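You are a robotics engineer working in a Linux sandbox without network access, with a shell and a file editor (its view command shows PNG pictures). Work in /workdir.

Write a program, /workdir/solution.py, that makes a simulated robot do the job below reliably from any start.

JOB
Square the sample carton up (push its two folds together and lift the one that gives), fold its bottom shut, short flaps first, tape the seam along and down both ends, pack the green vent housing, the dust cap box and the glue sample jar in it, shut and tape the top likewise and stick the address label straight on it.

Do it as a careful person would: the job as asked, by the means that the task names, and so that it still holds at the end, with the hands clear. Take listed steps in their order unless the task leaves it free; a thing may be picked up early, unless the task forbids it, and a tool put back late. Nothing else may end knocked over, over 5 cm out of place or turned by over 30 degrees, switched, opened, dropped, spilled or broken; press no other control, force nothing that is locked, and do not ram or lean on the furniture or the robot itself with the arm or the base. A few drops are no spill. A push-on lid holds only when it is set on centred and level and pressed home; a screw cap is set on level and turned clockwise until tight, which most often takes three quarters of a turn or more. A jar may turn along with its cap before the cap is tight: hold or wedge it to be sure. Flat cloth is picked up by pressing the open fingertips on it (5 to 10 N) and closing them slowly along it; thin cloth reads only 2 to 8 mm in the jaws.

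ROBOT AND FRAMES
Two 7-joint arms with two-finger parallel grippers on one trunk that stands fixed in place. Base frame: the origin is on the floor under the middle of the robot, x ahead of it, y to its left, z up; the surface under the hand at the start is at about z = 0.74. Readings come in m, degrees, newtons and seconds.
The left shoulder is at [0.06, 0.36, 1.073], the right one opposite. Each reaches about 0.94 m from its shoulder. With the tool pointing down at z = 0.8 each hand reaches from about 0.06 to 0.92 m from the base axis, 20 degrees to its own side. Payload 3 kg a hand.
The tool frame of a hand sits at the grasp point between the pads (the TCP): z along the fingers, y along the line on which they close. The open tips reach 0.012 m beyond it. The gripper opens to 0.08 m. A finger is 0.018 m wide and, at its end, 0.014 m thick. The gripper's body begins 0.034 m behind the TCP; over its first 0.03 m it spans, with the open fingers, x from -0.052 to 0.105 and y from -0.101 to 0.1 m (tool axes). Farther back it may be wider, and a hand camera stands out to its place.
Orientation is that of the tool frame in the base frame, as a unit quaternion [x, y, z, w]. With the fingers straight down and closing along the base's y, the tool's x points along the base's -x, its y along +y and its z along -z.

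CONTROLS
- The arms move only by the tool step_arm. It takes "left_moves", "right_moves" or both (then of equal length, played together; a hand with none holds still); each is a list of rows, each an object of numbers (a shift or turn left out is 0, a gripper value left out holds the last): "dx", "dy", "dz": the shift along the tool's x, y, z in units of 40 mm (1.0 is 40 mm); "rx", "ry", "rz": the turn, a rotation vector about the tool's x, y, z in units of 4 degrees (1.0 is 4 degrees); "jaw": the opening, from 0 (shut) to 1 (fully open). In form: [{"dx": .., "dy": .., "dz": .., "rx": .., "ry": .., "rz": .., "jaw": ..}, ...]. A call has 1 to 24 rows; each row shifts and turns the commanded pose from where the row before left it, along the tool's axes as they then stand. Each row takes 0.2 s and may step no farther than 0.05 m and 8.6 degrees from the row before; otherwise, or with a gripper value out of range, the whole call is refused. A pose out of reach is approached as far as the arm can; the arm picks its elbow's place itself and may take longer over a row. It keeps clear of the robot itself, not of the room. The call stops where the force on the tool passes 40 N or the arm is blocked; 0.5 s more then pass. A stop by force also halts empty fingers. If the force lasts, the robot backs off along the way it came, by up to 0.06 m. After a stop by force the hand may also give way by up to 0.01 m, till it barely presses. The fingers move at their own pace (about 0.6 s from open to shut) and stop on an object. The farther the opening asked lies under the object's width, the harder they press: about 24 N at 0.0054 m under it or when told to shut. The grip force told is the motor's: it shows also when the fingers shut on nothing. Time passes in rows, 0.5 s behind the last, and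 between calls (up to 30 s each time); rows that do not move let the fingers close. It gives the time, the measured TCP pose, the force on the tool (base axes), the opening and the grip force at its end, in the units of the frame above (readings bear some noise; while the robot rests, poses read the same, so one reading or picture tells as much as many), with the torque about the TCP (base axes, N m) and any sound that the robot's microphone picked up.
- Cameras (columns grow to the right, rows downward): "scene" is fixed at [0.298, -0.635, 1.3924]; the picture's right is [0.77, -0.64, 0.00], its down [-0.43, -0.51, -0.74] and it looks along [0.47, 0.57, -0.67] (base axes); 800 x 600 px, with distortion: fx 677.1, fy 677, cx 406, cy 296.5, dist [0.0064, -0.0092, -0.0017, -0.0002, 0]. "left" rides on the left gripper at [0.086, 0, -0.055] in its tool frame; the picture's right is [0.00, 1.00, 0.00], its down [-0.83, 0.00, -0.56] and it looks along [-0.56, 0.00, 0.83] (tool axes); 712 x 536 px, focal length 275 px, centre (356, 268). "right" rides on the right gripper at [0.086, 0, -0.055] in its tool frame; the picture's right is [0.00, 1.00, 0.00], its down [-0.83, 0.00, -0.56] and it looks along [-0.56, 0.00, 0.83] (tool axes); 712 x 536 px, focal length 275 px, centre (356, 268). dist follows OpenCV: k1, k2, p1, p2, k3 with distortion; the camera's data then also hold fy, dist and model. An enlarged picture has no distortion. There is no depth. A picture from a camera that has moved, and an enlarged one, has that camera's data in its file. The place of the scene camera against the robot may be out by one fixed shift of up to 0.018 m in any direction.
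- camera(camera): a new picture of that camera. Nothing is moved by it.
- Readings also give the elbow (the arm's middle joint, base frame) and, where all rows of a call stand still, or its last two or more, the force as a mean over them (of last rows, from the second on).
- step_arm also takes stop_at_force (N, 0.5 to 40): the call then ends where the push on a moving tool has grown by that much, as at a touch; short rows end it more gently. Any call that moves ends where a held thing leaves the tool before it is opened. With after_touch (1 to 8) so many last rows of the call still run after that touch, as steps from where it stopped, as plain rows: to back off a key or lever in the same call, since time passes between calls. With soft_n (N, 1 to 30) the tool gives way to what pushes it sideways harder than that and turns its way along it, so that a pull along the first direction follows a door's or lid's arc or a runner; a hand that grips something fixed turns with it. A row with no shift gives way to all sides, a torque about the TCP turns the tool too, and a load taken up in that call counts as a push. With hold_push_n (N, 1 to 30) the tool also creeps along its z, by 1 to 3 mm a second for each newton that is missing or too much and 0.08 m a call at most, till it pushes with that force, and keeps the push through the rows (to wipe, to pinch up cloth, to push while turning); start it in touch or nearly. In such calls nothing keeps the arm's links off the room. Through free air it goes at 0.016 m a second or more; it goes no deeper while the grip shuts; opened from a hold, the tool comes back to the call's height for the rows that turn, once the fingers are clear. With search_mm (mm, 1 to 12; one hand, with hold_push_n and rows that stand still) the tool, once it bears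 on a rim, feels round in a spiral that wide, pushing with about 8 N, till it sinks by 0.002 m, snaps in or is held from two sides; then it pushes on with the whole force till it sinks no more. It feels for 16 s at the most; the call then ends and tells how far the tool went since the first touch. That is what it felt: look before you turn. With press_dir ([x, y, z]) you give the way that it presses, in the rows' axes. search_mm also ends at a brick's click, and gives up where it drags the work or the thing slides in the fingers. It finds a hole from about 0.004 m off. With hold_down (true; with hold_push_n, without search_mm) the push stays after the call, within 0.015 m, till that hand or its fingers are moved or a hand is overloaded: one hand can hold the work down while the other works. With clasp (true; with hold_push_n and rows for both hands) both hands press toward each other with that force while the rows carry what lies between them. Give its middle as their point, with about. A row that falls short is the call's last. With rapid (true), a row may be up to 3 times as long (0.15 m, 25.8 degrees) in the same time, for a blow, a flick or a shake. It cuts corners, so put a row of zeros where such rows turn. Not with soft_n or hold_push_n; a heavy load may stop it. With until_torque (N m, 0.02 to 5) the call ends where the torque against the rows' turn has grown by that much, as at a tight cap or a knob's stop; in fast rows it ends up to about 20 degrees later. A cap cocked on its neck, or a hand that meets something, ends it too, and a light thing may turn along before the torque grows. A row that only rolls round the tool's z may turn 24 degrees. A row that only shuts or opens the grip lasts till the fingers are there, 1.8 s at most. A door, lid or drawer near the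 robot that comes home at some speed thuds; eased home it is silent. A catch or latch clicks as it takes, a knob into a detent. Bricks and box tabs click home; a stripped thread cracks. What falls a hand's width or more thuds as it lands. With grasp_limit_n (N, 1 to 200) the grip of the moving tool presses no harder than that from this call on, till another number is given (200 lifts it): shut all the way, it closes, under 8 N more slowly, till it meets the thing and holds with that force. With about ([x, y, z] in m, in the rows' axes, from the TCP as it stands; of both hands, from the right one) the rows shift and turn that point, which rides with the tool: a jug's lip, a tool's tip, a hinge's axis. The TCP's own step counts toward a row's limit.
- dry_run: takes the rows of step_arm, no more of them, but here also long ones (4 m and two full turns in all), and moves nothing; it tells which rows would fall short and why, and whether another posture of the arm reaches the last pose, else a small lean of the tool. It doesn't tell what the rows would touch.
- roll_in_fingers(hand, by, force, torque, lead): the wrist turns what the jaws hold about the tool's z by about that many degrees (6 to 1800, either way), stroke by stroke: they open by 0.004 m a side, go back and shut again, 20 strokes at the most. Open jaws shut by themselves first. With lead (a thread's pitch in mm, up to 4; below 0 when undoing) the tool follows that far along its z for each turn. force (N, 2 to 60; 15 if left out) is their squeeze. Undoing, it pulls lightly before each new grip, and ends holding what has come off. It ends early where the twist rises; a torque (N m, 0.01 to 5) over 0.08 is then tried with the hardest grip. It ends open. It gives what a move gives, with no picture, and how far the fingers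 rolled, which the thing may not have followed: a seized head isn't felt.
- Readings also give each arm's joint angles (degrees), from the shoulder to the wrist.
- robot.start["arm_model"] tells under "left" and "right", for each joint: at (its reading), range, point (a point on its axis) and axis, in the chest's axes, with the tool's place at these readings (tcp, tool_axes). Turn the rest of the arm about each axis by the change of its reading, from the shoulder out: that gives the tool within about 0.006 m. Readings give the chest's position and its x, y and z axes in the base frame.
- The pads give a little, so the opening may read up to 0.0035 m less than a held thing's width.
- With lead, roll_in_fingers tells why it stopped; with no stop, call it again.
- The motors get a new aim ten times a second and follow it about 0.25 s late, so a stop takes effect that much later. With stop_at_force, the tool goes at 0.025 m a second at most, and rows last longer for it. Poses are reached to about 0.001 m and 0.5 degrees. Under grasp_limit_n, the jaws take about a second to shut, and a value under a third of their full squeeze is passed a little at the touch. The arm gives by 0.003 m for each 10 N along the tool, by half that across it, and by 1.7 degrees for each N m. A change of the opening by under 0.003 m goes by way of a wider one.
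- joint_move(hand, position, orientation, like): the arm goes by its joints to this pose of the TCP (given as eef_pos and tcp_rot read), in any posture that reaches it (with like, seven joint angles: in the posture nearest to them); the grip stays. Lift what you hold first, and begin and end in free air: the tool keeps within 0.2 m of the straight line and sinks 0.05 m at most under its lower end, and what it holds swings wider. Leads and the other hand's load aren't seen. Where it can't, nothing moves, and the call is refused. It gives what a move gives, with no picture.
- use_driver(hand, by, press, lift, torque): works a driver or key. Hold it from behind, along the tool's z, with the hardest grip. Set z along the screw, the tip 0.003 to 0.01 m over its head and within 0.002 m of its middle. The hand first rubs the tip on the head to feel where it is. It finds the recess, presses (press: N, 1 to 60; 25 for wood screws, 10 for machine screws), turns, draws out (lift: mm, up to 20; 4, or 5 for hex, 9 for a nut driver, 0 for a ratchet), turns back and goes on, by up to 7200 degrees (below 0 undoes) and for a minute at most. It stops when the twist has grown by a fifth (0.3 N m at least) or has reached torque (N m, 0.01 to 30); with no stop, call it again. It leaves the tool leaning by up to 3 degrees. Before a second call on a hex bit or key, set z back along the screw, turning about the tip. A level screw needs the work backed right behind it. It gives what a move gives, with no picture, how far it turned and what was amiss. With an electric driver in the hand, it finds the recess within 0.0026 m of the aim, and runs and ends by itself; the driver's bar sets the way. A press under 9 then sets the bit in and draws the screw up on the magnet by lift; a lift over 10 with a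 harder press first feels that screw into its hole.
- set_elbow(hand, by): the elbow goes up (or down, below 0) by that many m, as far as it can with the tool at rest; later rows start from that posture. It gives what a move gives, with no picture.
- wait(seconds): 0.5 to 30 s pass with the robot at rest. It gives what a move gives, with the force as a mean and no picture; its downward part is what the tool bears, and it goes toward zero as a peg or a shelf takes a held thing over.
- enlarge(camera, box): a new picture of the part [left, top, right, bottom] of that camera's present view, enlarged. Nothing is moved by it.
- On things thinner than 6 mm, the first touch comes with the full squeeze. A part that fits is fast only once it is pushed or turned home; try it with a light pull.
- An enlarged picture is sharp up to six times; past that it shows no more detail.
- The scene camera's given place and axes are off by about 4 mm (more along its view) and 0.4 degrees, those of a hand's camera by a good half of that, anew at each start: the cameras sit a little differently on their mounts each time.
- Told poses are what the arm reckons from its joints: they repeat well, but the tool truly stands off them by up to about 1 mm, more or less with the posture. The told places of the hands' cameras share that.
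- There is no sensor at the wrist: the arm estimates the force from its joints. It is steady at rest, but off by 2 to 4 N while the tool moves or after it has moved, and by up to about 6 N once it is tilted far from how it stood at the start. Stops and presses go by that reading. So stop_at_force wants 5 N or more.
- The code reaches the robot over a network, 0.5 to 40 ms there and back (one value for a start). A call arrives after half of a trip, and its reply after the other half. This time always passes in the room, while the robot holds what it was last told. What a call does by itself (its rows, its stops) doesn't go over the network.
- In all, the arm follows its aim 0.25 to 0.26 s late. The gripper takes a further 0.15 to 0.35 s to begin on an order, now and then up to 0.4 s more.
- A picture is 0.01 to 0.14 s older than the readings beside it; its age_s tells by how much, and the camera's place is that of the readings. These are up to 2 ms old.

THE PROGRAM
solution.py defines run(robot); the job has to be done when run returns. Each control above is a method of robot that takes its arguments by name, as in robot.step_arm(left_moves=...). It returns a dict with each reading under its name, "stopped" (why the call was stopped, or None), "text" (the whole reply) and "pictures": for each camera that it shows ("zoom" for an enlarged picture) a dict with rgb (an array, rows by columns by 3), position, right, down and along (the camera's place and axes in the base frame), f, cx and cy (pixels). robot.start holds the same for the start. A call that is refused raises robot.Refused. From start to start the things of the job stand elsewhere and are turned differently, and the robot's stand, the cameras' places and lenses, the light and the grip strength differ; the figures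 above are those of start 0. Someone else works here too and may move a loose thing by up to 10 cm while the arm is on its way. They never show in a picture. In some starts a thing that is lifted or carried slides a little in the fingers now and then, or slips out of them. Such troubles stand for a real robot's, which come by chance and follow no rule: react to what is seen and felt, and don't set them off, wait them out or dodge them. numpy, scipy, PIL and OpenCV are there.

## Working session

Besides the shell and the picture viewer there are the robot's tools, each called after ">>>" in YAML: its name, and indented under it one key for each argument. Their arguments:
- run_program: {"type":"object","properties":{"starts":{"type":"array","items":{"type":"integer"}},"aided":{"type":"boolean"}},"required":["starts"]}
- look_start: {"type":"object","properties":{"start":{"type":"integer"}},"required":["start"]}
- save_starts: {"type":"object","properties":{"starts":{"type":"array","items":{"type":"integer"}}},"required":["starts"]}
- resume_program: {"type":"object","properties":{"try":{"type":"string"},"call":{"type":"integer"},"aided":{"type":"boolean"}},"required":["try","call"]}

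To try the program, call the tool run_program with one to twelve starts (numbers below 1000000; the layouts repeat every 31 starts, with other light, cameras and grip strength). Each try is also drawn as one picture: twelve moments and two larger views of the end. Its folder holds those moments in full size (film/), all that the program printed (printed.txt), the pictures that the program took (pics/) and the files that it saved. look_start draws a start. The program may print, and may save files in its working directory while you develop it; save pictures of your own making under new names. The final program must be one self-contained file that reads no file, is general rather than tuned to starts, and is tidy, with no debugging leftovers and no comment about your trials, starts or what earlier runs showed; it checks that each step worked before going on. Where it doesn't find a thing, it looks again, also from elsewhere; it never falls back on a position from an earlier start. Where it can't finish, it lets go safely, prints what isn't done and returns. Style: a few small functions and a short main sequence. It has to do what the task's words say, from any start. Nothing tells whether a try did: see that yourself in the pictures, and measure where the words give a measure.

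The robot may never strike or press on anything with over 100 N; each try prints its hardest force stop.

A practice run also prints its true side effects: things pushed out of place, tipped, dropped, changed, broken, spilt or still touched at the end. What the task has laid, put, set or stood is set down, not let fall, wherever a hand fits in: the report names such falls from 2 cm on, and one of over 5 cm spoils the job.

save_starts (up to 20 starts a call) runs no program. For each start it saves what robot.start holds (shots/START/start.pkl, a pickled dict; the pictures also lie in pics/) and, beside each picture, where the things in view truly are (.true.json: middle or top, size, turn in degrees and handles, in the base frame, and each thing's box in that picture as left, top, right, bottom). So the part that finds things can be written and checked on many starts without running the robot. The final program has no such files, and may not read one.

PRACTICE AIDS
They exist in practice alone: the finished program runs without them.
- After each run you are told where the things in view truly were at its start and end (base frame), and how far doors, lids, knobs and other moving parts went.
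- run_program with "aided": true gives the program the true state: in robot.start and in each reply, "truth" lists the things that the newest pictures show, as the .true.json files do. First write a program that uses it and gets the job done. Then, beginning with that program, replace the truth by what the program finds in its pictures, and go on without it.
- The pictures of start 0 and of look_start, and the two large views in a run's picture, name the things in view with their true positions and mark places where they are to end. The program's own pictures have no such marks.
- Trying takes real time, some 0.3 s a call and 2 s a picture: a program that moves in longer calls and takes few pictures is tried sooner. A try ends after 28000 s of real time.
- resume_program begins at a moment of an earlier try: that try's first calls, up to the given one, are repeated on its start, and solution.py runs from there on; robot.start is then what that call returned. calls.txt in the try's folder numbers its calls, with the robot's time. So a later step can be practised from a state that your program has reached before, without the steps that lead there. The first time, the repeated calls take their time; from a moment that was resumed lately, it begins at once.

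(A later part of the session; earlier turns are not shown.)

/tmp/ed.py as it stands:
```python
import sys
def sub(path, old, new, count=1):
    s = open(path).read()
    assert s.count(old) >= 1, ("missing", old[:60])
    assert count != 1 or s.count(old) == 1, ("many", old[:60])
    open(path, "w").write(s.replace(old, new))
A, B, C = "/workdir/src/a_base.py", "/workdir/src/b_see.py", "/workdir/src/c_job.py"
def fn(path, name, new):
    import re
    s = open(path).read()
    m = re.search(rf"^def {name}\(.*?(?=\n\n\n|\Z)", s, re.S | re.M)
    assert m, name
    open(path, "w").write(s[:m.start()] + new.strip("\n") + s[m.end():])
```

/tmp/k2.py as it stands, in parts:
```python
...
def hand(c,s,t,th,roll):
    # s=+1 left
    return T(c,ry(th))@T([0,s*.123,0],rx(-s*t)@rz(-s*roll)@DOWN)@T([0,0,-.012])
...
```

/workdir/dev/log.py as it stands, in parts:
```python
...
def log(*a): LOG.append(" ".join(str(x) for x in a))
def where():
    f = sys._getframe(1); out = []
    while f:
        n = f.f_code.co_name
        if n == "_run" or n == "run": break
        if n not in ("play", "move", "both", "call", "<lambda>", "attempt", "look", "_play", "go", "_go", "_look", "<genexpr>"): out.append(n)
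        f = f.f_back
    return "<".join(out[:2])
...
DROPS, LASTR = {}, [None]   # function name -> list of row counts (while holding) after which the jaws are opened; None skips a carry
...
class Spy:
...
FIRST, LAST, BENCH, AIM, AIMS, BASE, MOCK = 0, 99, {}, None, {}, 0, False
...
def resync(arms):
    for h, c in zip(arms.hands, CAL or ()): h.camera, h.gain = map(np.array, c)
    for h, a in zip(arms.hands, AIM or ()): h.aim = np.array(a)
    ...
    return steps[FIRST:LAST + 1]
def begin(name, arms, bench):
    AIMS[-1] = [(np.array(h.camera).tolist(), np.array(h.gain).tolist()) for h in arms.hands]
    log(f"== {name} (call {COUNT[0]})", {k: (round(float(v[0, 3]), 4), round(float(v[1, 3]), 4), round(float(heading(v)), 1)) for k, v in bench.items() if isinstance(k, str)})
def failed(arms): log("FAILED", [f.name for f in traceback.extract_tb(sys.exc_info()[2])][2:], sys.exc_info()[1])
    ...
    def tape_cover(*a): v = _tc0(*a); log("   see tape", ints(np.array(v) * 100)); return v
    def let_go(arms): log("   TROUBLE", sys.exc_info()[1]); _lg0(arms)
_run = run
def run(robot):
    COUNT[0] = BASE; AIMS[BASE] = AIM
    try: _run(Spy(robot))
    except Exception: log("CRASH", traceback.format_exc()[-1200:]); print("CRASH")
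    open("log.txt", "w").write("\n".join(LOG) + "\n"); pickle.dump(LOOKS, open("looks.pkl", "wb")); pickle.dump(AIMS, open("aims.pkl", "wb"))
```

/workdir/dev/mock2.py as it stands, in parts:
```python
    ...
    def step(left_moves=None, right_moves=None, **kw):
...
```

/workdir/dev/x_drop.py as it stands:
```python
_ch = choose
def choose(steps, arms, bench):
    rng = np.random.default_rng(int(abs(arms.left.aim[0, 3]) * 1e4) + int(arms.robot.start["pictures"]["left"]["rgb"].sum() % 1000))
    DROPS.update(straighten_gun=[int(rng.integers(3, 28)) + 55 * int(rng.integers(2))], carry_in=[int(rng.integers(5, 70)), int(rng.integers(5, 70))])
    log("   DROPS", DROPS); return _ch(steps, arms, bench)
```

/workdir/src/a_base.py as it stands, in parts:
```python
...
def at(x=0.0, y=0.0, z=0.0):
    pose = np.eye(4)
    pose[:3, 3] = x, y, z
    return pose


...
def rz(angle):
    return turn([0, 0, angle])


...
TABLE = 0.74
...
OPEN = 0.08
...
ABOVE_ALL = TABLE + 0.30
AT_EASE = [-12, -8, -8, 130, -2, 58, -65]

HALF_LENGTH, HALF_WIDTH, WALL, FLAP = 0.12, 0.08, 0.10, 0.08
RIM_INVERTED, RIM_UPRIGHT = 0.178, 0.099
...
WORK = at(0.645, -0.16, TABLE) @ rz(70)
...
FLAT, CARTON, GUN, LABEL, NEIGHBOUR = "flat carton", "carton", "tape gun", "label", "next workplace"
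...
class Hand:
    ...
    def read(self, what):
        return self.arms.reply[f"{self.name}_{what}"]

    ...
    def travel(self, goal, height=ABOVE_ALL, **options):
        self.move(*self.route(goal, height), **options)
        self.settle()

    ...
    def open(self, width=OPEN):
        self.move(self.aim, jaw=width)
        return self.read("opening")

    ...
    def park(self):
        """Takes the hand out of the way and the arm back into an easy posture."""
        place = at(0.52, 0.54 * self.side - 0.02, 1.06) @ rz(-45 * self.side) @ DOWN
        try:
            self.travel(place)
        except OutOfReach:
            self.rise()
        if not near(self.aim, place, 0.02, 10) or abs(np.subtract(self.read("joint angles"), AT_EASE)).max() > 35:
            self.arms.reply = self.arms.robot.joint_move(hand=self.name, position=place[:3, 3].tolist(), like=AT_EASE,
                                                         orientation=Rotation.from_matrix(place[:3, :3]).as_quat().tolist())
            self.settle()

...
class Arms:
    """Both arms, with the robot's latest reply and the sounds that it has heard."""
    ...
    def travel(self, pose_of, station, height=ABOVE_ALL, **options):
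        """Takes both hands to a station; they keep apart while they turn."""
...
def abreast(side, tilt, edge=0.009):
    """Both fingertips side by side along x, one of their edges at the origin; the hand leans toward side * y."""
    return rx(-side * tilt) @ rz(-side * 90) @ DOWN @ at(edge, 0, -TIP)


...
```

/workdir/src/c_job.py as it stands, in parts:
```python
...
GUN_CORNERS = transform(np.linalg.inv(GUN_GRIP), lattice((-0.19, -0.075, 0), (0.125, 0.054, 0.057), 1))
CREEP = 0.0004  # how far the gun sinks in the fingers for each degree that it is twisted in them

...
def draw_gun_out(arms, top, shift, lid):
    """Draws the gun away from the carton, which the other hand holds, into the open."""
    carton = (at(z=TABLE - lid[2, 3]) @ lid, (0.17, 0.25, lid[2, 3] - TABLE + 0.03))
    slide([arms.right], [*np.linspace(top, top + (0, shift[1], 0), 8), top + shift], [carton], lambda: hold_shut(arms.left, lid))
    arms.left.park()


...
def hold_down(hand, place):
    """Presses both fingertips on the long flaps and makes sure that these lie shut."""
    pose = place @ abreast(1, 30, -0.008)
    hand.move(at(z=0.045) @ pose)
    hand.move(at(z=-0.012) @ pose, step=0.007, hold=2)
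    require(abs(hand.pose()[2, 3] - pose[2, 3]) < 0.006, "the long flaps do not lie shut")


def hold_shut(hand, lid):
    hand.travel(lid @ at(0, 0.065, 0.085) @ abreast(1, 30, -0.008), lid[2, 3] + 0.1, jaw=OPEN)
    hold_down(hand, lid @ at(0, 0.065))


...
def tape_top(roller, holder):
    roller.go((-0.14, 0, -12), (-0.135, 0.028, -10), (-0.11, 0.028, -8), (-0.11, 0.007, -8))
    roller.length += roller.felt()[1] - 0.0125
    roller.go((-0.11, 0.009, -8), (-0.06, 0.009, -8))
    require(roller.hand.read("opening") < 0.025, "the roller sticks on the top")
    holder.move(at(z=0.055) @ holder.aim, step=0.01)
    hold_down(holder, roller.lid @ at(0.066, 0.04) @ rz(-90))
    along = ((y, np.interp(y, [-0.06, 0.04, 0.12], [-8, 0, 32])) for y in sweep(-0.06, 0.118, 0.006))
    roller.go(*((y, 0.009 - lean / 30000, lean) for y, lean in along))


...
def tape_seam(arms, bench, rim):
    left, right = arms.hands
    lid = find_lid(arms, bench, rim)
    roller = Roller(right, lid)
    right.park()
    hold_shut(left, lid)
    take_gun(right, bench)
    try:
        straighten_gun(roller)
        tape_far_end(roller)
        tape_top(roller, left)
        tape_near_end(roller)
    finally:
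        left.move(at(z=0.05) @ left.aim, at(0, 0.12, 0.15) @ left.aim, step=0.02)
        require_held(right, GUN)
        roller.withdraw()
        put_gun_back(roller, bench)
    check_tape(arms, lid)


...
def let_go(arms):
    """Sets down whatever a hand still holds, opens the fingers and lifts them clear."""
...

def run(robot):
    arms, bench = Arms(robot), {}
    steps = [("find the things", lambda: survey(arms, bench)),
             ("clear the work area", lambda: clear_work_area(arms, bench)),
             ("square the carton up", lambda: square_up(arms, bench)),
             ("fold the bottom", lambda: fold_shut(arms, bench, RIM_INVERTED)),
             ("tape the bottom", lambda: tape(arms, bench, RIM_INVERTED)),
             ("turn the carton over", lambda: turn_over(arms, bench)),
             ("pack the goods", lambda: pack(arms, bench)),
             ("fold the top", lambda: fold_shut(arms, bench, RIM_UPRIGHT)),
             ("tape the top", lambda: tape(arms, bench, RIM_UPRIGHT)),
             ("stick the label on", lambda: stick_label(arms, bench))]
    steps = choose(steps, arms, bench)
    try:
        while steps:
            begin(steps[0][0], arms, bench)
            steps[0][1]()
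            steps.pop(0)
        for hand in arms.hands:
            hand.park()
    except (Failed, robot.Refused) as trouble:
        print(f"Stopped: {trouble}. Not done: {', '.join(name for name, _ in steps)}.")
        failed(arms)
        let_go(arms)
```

```bash
cd /workdir && python3 - <<'EOF'
import re,glob,numpy as np
for h in "LR":
    Q=[]
    for D in sorted(glob.glob('runs/079*')):
        q=[]
        for l in open(D+'/log.txt'):
            if l.startswith('#') and l.split()[2]=='travel<park' and l.split()[3][0]==h:
                v=int(re.search(r'q\((-?\d+)',l)[1]); Q.append([int(x) for x in re.search(r'q\(([^)]*)',l)[1].split(',')])
                if not q or abs(q[-1]-v)>2: q.append(v)
        print(h,D[-3:],q)
    Q=np.array(Q); print(np.median(Q,0), Q[np.abs(Q[:,0]+18)<2].mean(0).round())
EOF
./fl 081_start164 318 420 'poke|slide|hold' | grep -v "rise<" | cut -c1-200 | head -30
```

```text
L 151 [-10, 6]
L 152 [-22, 10]
L 153 [-4, 3]
L 154 [-18, -21, 9, -20, -29]
L 155 [-29, -40, -58, 29, -11]
L 156 [-6, 20]
L 157 [-10, -16, -118, -12]
L 158 [-3, -33, 1]
L 159 [-22, 1]
L 160 [6, 34, -11]
[-11. -10.  -8. 131.  -2.  58. -63.] [-18. -10.  -1. 131.   0.  59. -64.]
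R 151 [-10, 4, -8, 12]
R 152 [-10, -18, -25, -9, -32, -9]
R 153 [-12, -17, -5, -19, 2]
R 154 [-14]
R 155 [-10, -21, -8, -74, -18]
R 156 [-12, -18, -5, -16, 6]
R 157 [-13, -17, -5, -19, 2]
R 158 [-20, -25, -10, -24, -4]
R 159 [-12, -16, -11, 2, -13, 8]
R 160 [-12, -17, -2, -13, 6]
[-13.   -7.  -10.  128.   -1.5  59.  -68. ] [-18.  -7.  -6. 128.  -1.  59. -68.]
== tape the top (call 322)
   see carton 0.59 off -1,0,-0.7
   see carton 0.70 off -1,1,-0.9
#327 700s travel L[585,-138,945] e1,0,0 F0,-1,0 o79.9
#328 701s hold_down L[584,-137,905] e0,0,1 F0,-2,1 o79.9
#329 703s hold_down L[584,-140,859] e-1,-2,12 F-1,1,22 o78.8
  330 see tape gun 842,-555,34 err 0,2,1 | 0.85
  332 see tape gun 841,-556,33 err -1,2,0 | 0.74
   TROUBLE the tape gun has slipped out of the fingers
   see carton 0.74 off 0,0,0.2
   see carton 0.60 off 0,0,0.0
   FALLEN tape gun True on its side at 644,-304,740,160 true 689,-320,789,161 tilt 90
#362 771s travel R[644,-305,910] e0,-1,0 F0,0,0 o0.0
   ! 363 slide<draw_gun_out stopped in row 19 (right hand): the force on the tool changed by as much as was asked
#363 775s slide R[644,-305,860] e0,0,0 F-1,1,2 o0.0
   ! 364 travel<hold_shut left hand out of reach, approached as far as the arm can: row 16 (row 16: the arm would meet the other a
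#364 779s travel L[583,-111,950] e0,0,0 F1,-2,-2 o79.9
   TROUBLE a pose is out of reach
   see carton 0.74 off 0,0,0.0
   see carton 0.60 off 0,0,-0.2
   FALLEN tape gun True on its side at 644,-304,740,160 true 689,-320,789,161 tilt 90
#396 825s travel R[643,-304,910] e-1,0,0 F0,0,0 o0.0
   ! 397 slide<draw_gun_out stopped in row 19 (right hand): the force on the tool changed by as much as was asked
#397 830s slide R[644,-304,860] e0,0,0 F0,0,2 o0.0
   ! 398 travel<hold_shut left hand out of reach, approached as far as the arm can: row 16 (row 16: the arm would meet the other a
#398 834s travel L[583,-113,948] e0,0,0 F0,-2,0 o79.9
   TROUBLE a pose is out of reach
   see carton 0.72 off 0,0,0.0
   see carton 0.62 off 0,0,-0.2
```

```bash
cd /workdir && mkdir -p bak/081 && cp src/* bak/081/ && cat dev/ed.py && python3 - <<'EOF'
exec(open('/workdir/dev/ed.py').read())
sub(A,"AT_EASE = [-12, -8, -8, 130, -2, 58, -65]","AT_EASE = [-15, -8, -6, 130, -1, 58, -66]")
sub(A,"AT_EASE)).max() > 35:","AT_EASE)).max() > 12:")
fn(C,'hold_shut','''def hold_shut(hand, place):
    hand.travel(place @ at(z=0.085) @ abreast(1, 30, -0.008), place[2, 3] + 0.1, jaw=OPEN)
    hold_down(hand, place)
''')
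sub(C,"lambda: hold_shut(arms.left, lid))","lambda: hold_shut(arms.left, lid @ BY_EDGE))")
sub(C,"    hold_shut(left, lid)\n","    hold_shut(left, lid @ OVER_SEAM)\n")
sub(C,"roller.lid @ at(0.066, 0.04) @ rz(-90))","roller.lid @ BY_EDGE)")
sub(C,"CREEP = 0.0004","OVER_SEAM, BY_EDGE = at(0, 0.065), at(0.066, 0.04) @ rz(-90)\nCREEP = 0.0004")
s=open(C).read(); i=s.index("def run(robot):")
s=s[:i]+'''STEPS = [("find the things", survey),
         ("clear the work area", clear_work_area),
         ("square the carton up", square_up),
         ("fold the bottom", fold_shut, RIM_INVERTED),
         ("tape the bottom", tape, RIM_INVERTED),
         ("turn the carton over", turn_over),
         ("pack the goods", pack),
         ("fold the top", fold_shut, RIM_UPRIGHT),
         ("tape the top", tape, RIM_UPRIGHT),
         ("stick the label on", stick_label)]


def run(robot):
    arms, bench = Arms(robot), {}
    for done, (_, step, *arguments) in enumerate(STEPS):
        try:
            step(arms, bench, *arguments)
        except (Failed, robot.Refused) as trouble:
            print(f"Stopped: {trouble}. Not done: {', '.join(name for name, *_ in STEPS[done:])}.")
            break
    let_go(arms)
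'''
open(C,'w').write(s)
L='/workdir/dev/log.py'
s=open(L).read()
i=s.index("def choose("); j=s.index("def begin(")
s=s[:i]+'''def choose(arms, bench):
    resync(arms)
    bench.update({k: at(v[0], v[1], TABLE) @ rz(v[2]) for k, v in BENCH.items()})
    if FIRST > 2: bench.setdefault(CARTON, WORK)
def logged(i, name, step):
    def f(arms, bench, *a):
        if i == 0: choose(arms, bench)
        begin(name, arms, bench)
        try: return step(arms, bench, *a)
        except Exception: failed(arms); raise
    return f
'''+s[j:]
s=s.replace('''    try: _run(Spy(robot))''','''    STEPS[:] = [(n, logged(i, n, s), *a) for i, (n, s, *a) in enumerate(STEPS[FIRST:LAST + 1])]
    try: _run(Spy(robot))''').replace('''def let_go(arms): log("   TROUBLE", sys.exc_info()[1]); _lg0(arms)''','''def let_go(arms): sys.exc_info()[1] and log("   TROUBLE", sys.exc_info()[1]); _lg0(arms)''').replace('"<genexpr>")','"<genexpr>", "f")')
open(L,'w').write(s)
open('/workdir/dev/x_drop.py','w').write('''_ch = choose
def choose(arms, bench):
    rng = np.random.default_rng(int(abs(arms.left.aim[0, 3]) * 1e4) + int(arms.robot.start["pictures"]["left"]["rgb"].sum() % 1000))
    DROPS.update(straighten_gun=[int(rng.integers(3, 28)) + 55 * int(rng.integers(2))], carry_in=[int(rng.integers(5, 70)), int(rng.integers(5, 70))])
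    log("   DROPS", DROPS); _ch(arms, bench)
''')
EOF
cat > fin <<'EOF'
#!/bin/bash
cd /workdir; cat src/a_base.py src/b_see.py src/c_job.py > solution.py; python3 -m py_compile solution.py; wc solution.py
EOF
chmod +x fin; ./fin; python3 -m pyflakes solution.py 2>&1 | head; awk 'length>140' solution.py | wc -l
```

```text
 1511  8721 69249 solution.py
python3.13: No module named pyflakes
6cp: -r not specified; omitting directory 'src/__pycache__'
```

```bash
cd /workdir && rm -rf src/__pycache__ && cat dev/ed.py && python3 - <<'EOF'
exec(open('/workdir/dev/ed.py').read())
sub(A,"AT_EASE = [-12, -8, -8, 130, -2, 58, -65]","AT_EASE = [-15, -8, -6, 130, -1, 58, -66]")
sub(A,"AT_EASE)).max() > 35:","AT_EASE)).max() > 12:")
fn(C,'hold_shut','''def hold_shut(hand, place):
    hand.travel(place @ at(z=0.085) @ abreast(1, 30, -0.008), place[2, 3] + 0.1, jaw=OPEN)
    hold_down(hand, place)
''')
sub(C,"lambda: hold_shut(arms.left, lid))","lambda: hold_shut(arms.left, lid @ BY_EDGE))")
sub(C,"    hold_shut(left, lid)\n","    hold_shut(left, lid @ OVER_SEAM)\n")
sub(C,"roller.lid @ at(0.066, 0.04) @ rz(-90))","roller.lid @ BY_EDGE)")
sub(C,"CREEP = 0.0004","OVER_SEAM, BY_EDGE = at(0, 0.065), at(0.066, 0.04) @ rz(-90)\nCREEP = 0.0004")
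s=open(C).read(); i=s.index("def run(robot):")
s=s[:i]+'''STEPS = [("find the things", survey),
         ("clear the work area", clear_work_area),
         ("square the carton up", square_up),
         ("fold the bottom", fold_shut, RIM_INVERTED),
         ("tape the bottom", tape, RIM_INVERTED),
         ("turn the carton over", turn_over),
         ("pack the goods", pack),
         ("fold the top", fold_shut, RIM_UPRIGHT),
         ("tape the top", tape, RIM_UPRIGHT),
         ("stick the label on", stick_label)]


def run(robot):
    arms, bench = Arms(robot), {}
    for done, (_, step, *arguments) in enumerate(STEPS):
        try:
            step(arms, bench, *arguments)
        except (Failed, robot.Refused) as trouble:
            print(f"Stopped: {trouble}. Not done: {', '.join(name for name, *_ in STEPS[done:])}.")
            break
    let_go(arms)
'''
open(C,'w').write(s)
L='/workdir/dev/log.py'
s=open(L).read()
i=s.index("def choose("); j=s.index("def begin(")
s=s[:i]+'''def choose(arms, bench):
    resync(arms)
    bench.update({k: at(v[0], v[1], TABLE) @ rz(v[2]) for k, v in BENCH.items()})
    if FIRST > 2: bench.setdefault(CARTON, WORK)
def logged(i, name, step):
    def f(arms, bench, *a):
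        if i == 0: choose(arms, bench)
        begin(name, arms, bench)
        try: return step(arms, bench, *a)
        except Exception: failed(arms); raise
    return f
'''+s[j:]
s=s.replace('''    try: _run(Spy(robot))''','''    STEPS[:] = [(n, logged(i, n, s), *a) for i, (n, s, *a) in enumerate(STEPS[FIRST:LAST + 1])]
    try: _run(Spy(robot))''').replace('''def let_go(arms): log("   TROUBLE", sys.exc_info()[1]); _lg0(arms)''','''def let_go(arms): sys.exc_info()[1] and log("   TROUBLE", sys.exc_info()[1]); _lg0(arms)''').replace('"<genexpr>")','"<genexpr>", "f")')
open(L,'w').write(s)
open('/workdir/dev/x_drop.py','w').write('''_ch = choose
def choose(arms, bench):
    rng = np.random.default_rng(int(abs(arms.left.aim[0, 3]) * 1e4) + int(arms.robot.start["pictures"]["left"]["rgb"].sum() % 1000))
    DROPS.update(straighten_gun=[int(rng.integers(3, 28)) + 55 * int(rng.integers(2))], carry_in=[int(rng.integers(5, 70)), int(rng.integers(5, 70))])
    log("   DROPS", DROPS); _ch(arms, bench)
''')
EOF
./fin; grep -n "choose\|begin(\|failed(" solution.py; awk 'length>140{print FILENAME": "FNR": "length}' solution.py
python3 - <<'EOF'
import ast,re
s=open('/workdir/solution.py').read(); t=ast.parse(s)
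names=[n.name for n in ast.walk(t) if isinstance(n,(ast.FunctionDef,ast.ClassDef))]+[x.id for n in t.body if isinstance(n,ast.Assign) for x in ast.walk(n.targets[0]) if isinstance(x,ast.Name)]
print([n for n in names if len(re.findall(r'\b'+n+r'\b',s))<2])
import builtins,symtable
def undefined(tb,g):
    for sy in tb.get_symbols():
        if sy.is_global() and sy.is_referenced() and sy.get_name() not in g and not hasattr(builtins,sy.get_name()): print('undefined',sy.get_name())
    for c in tb.get_children(): undefined(c,g)
tb=symtable.symtable(s,'s','exec'); undefined(tb,{x.get_name() for x in tb.get_symbols() if x.is_assigned() or x.is_imported()})
EOF
```

```text
import sys
def sub(path, old, new, count=1):
    s = open(path).read()
    assert s.count(old) >= 1, ("missing", old[:60])
    assert count != 1 or s.count(old) == 1, ("many", old[:60])
    open(path, "w").write(s.replace(old, new))
A, B, C = "/workdir/src/a_base.py", "/workdir/src/b_see.py", "/workdir/src/c_job.py"
def fn(path, name, new):
    import re
    s = open(path).read()
    m = re.search(rf"^def {name}\(.*?(?=\n\n\n|\Z)", s, re.S | re.M)
    assert m, name
    open(path, "w").write(s[:m.start()] + new.strip("\n") + s[m.end():])
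 1509  8699 68952 solution.py
solution.py: 306: 141
solution.py: 445: 147
solution.py: 517: 143
solution.py: 684: 148
solution.py: 1205: 150
solution.py: 1410: 142
['run', 'WALL']
```

```bash
cd /workdir && python3 - <<'EOF'
exec(open('/workdir/dev/ed.py').read())
sub(A,"HALF_LENGTH, HALF_WIDTH, WALL, FLAP = 0.12, 0.08, 0.10, 0.08","HALF_LENGTH, HALF_WIDTH, FLAP = 0.12, 0.08, 0.08")
EOF
./fin
```

```text
 1509  8697 68940 solution.py
```

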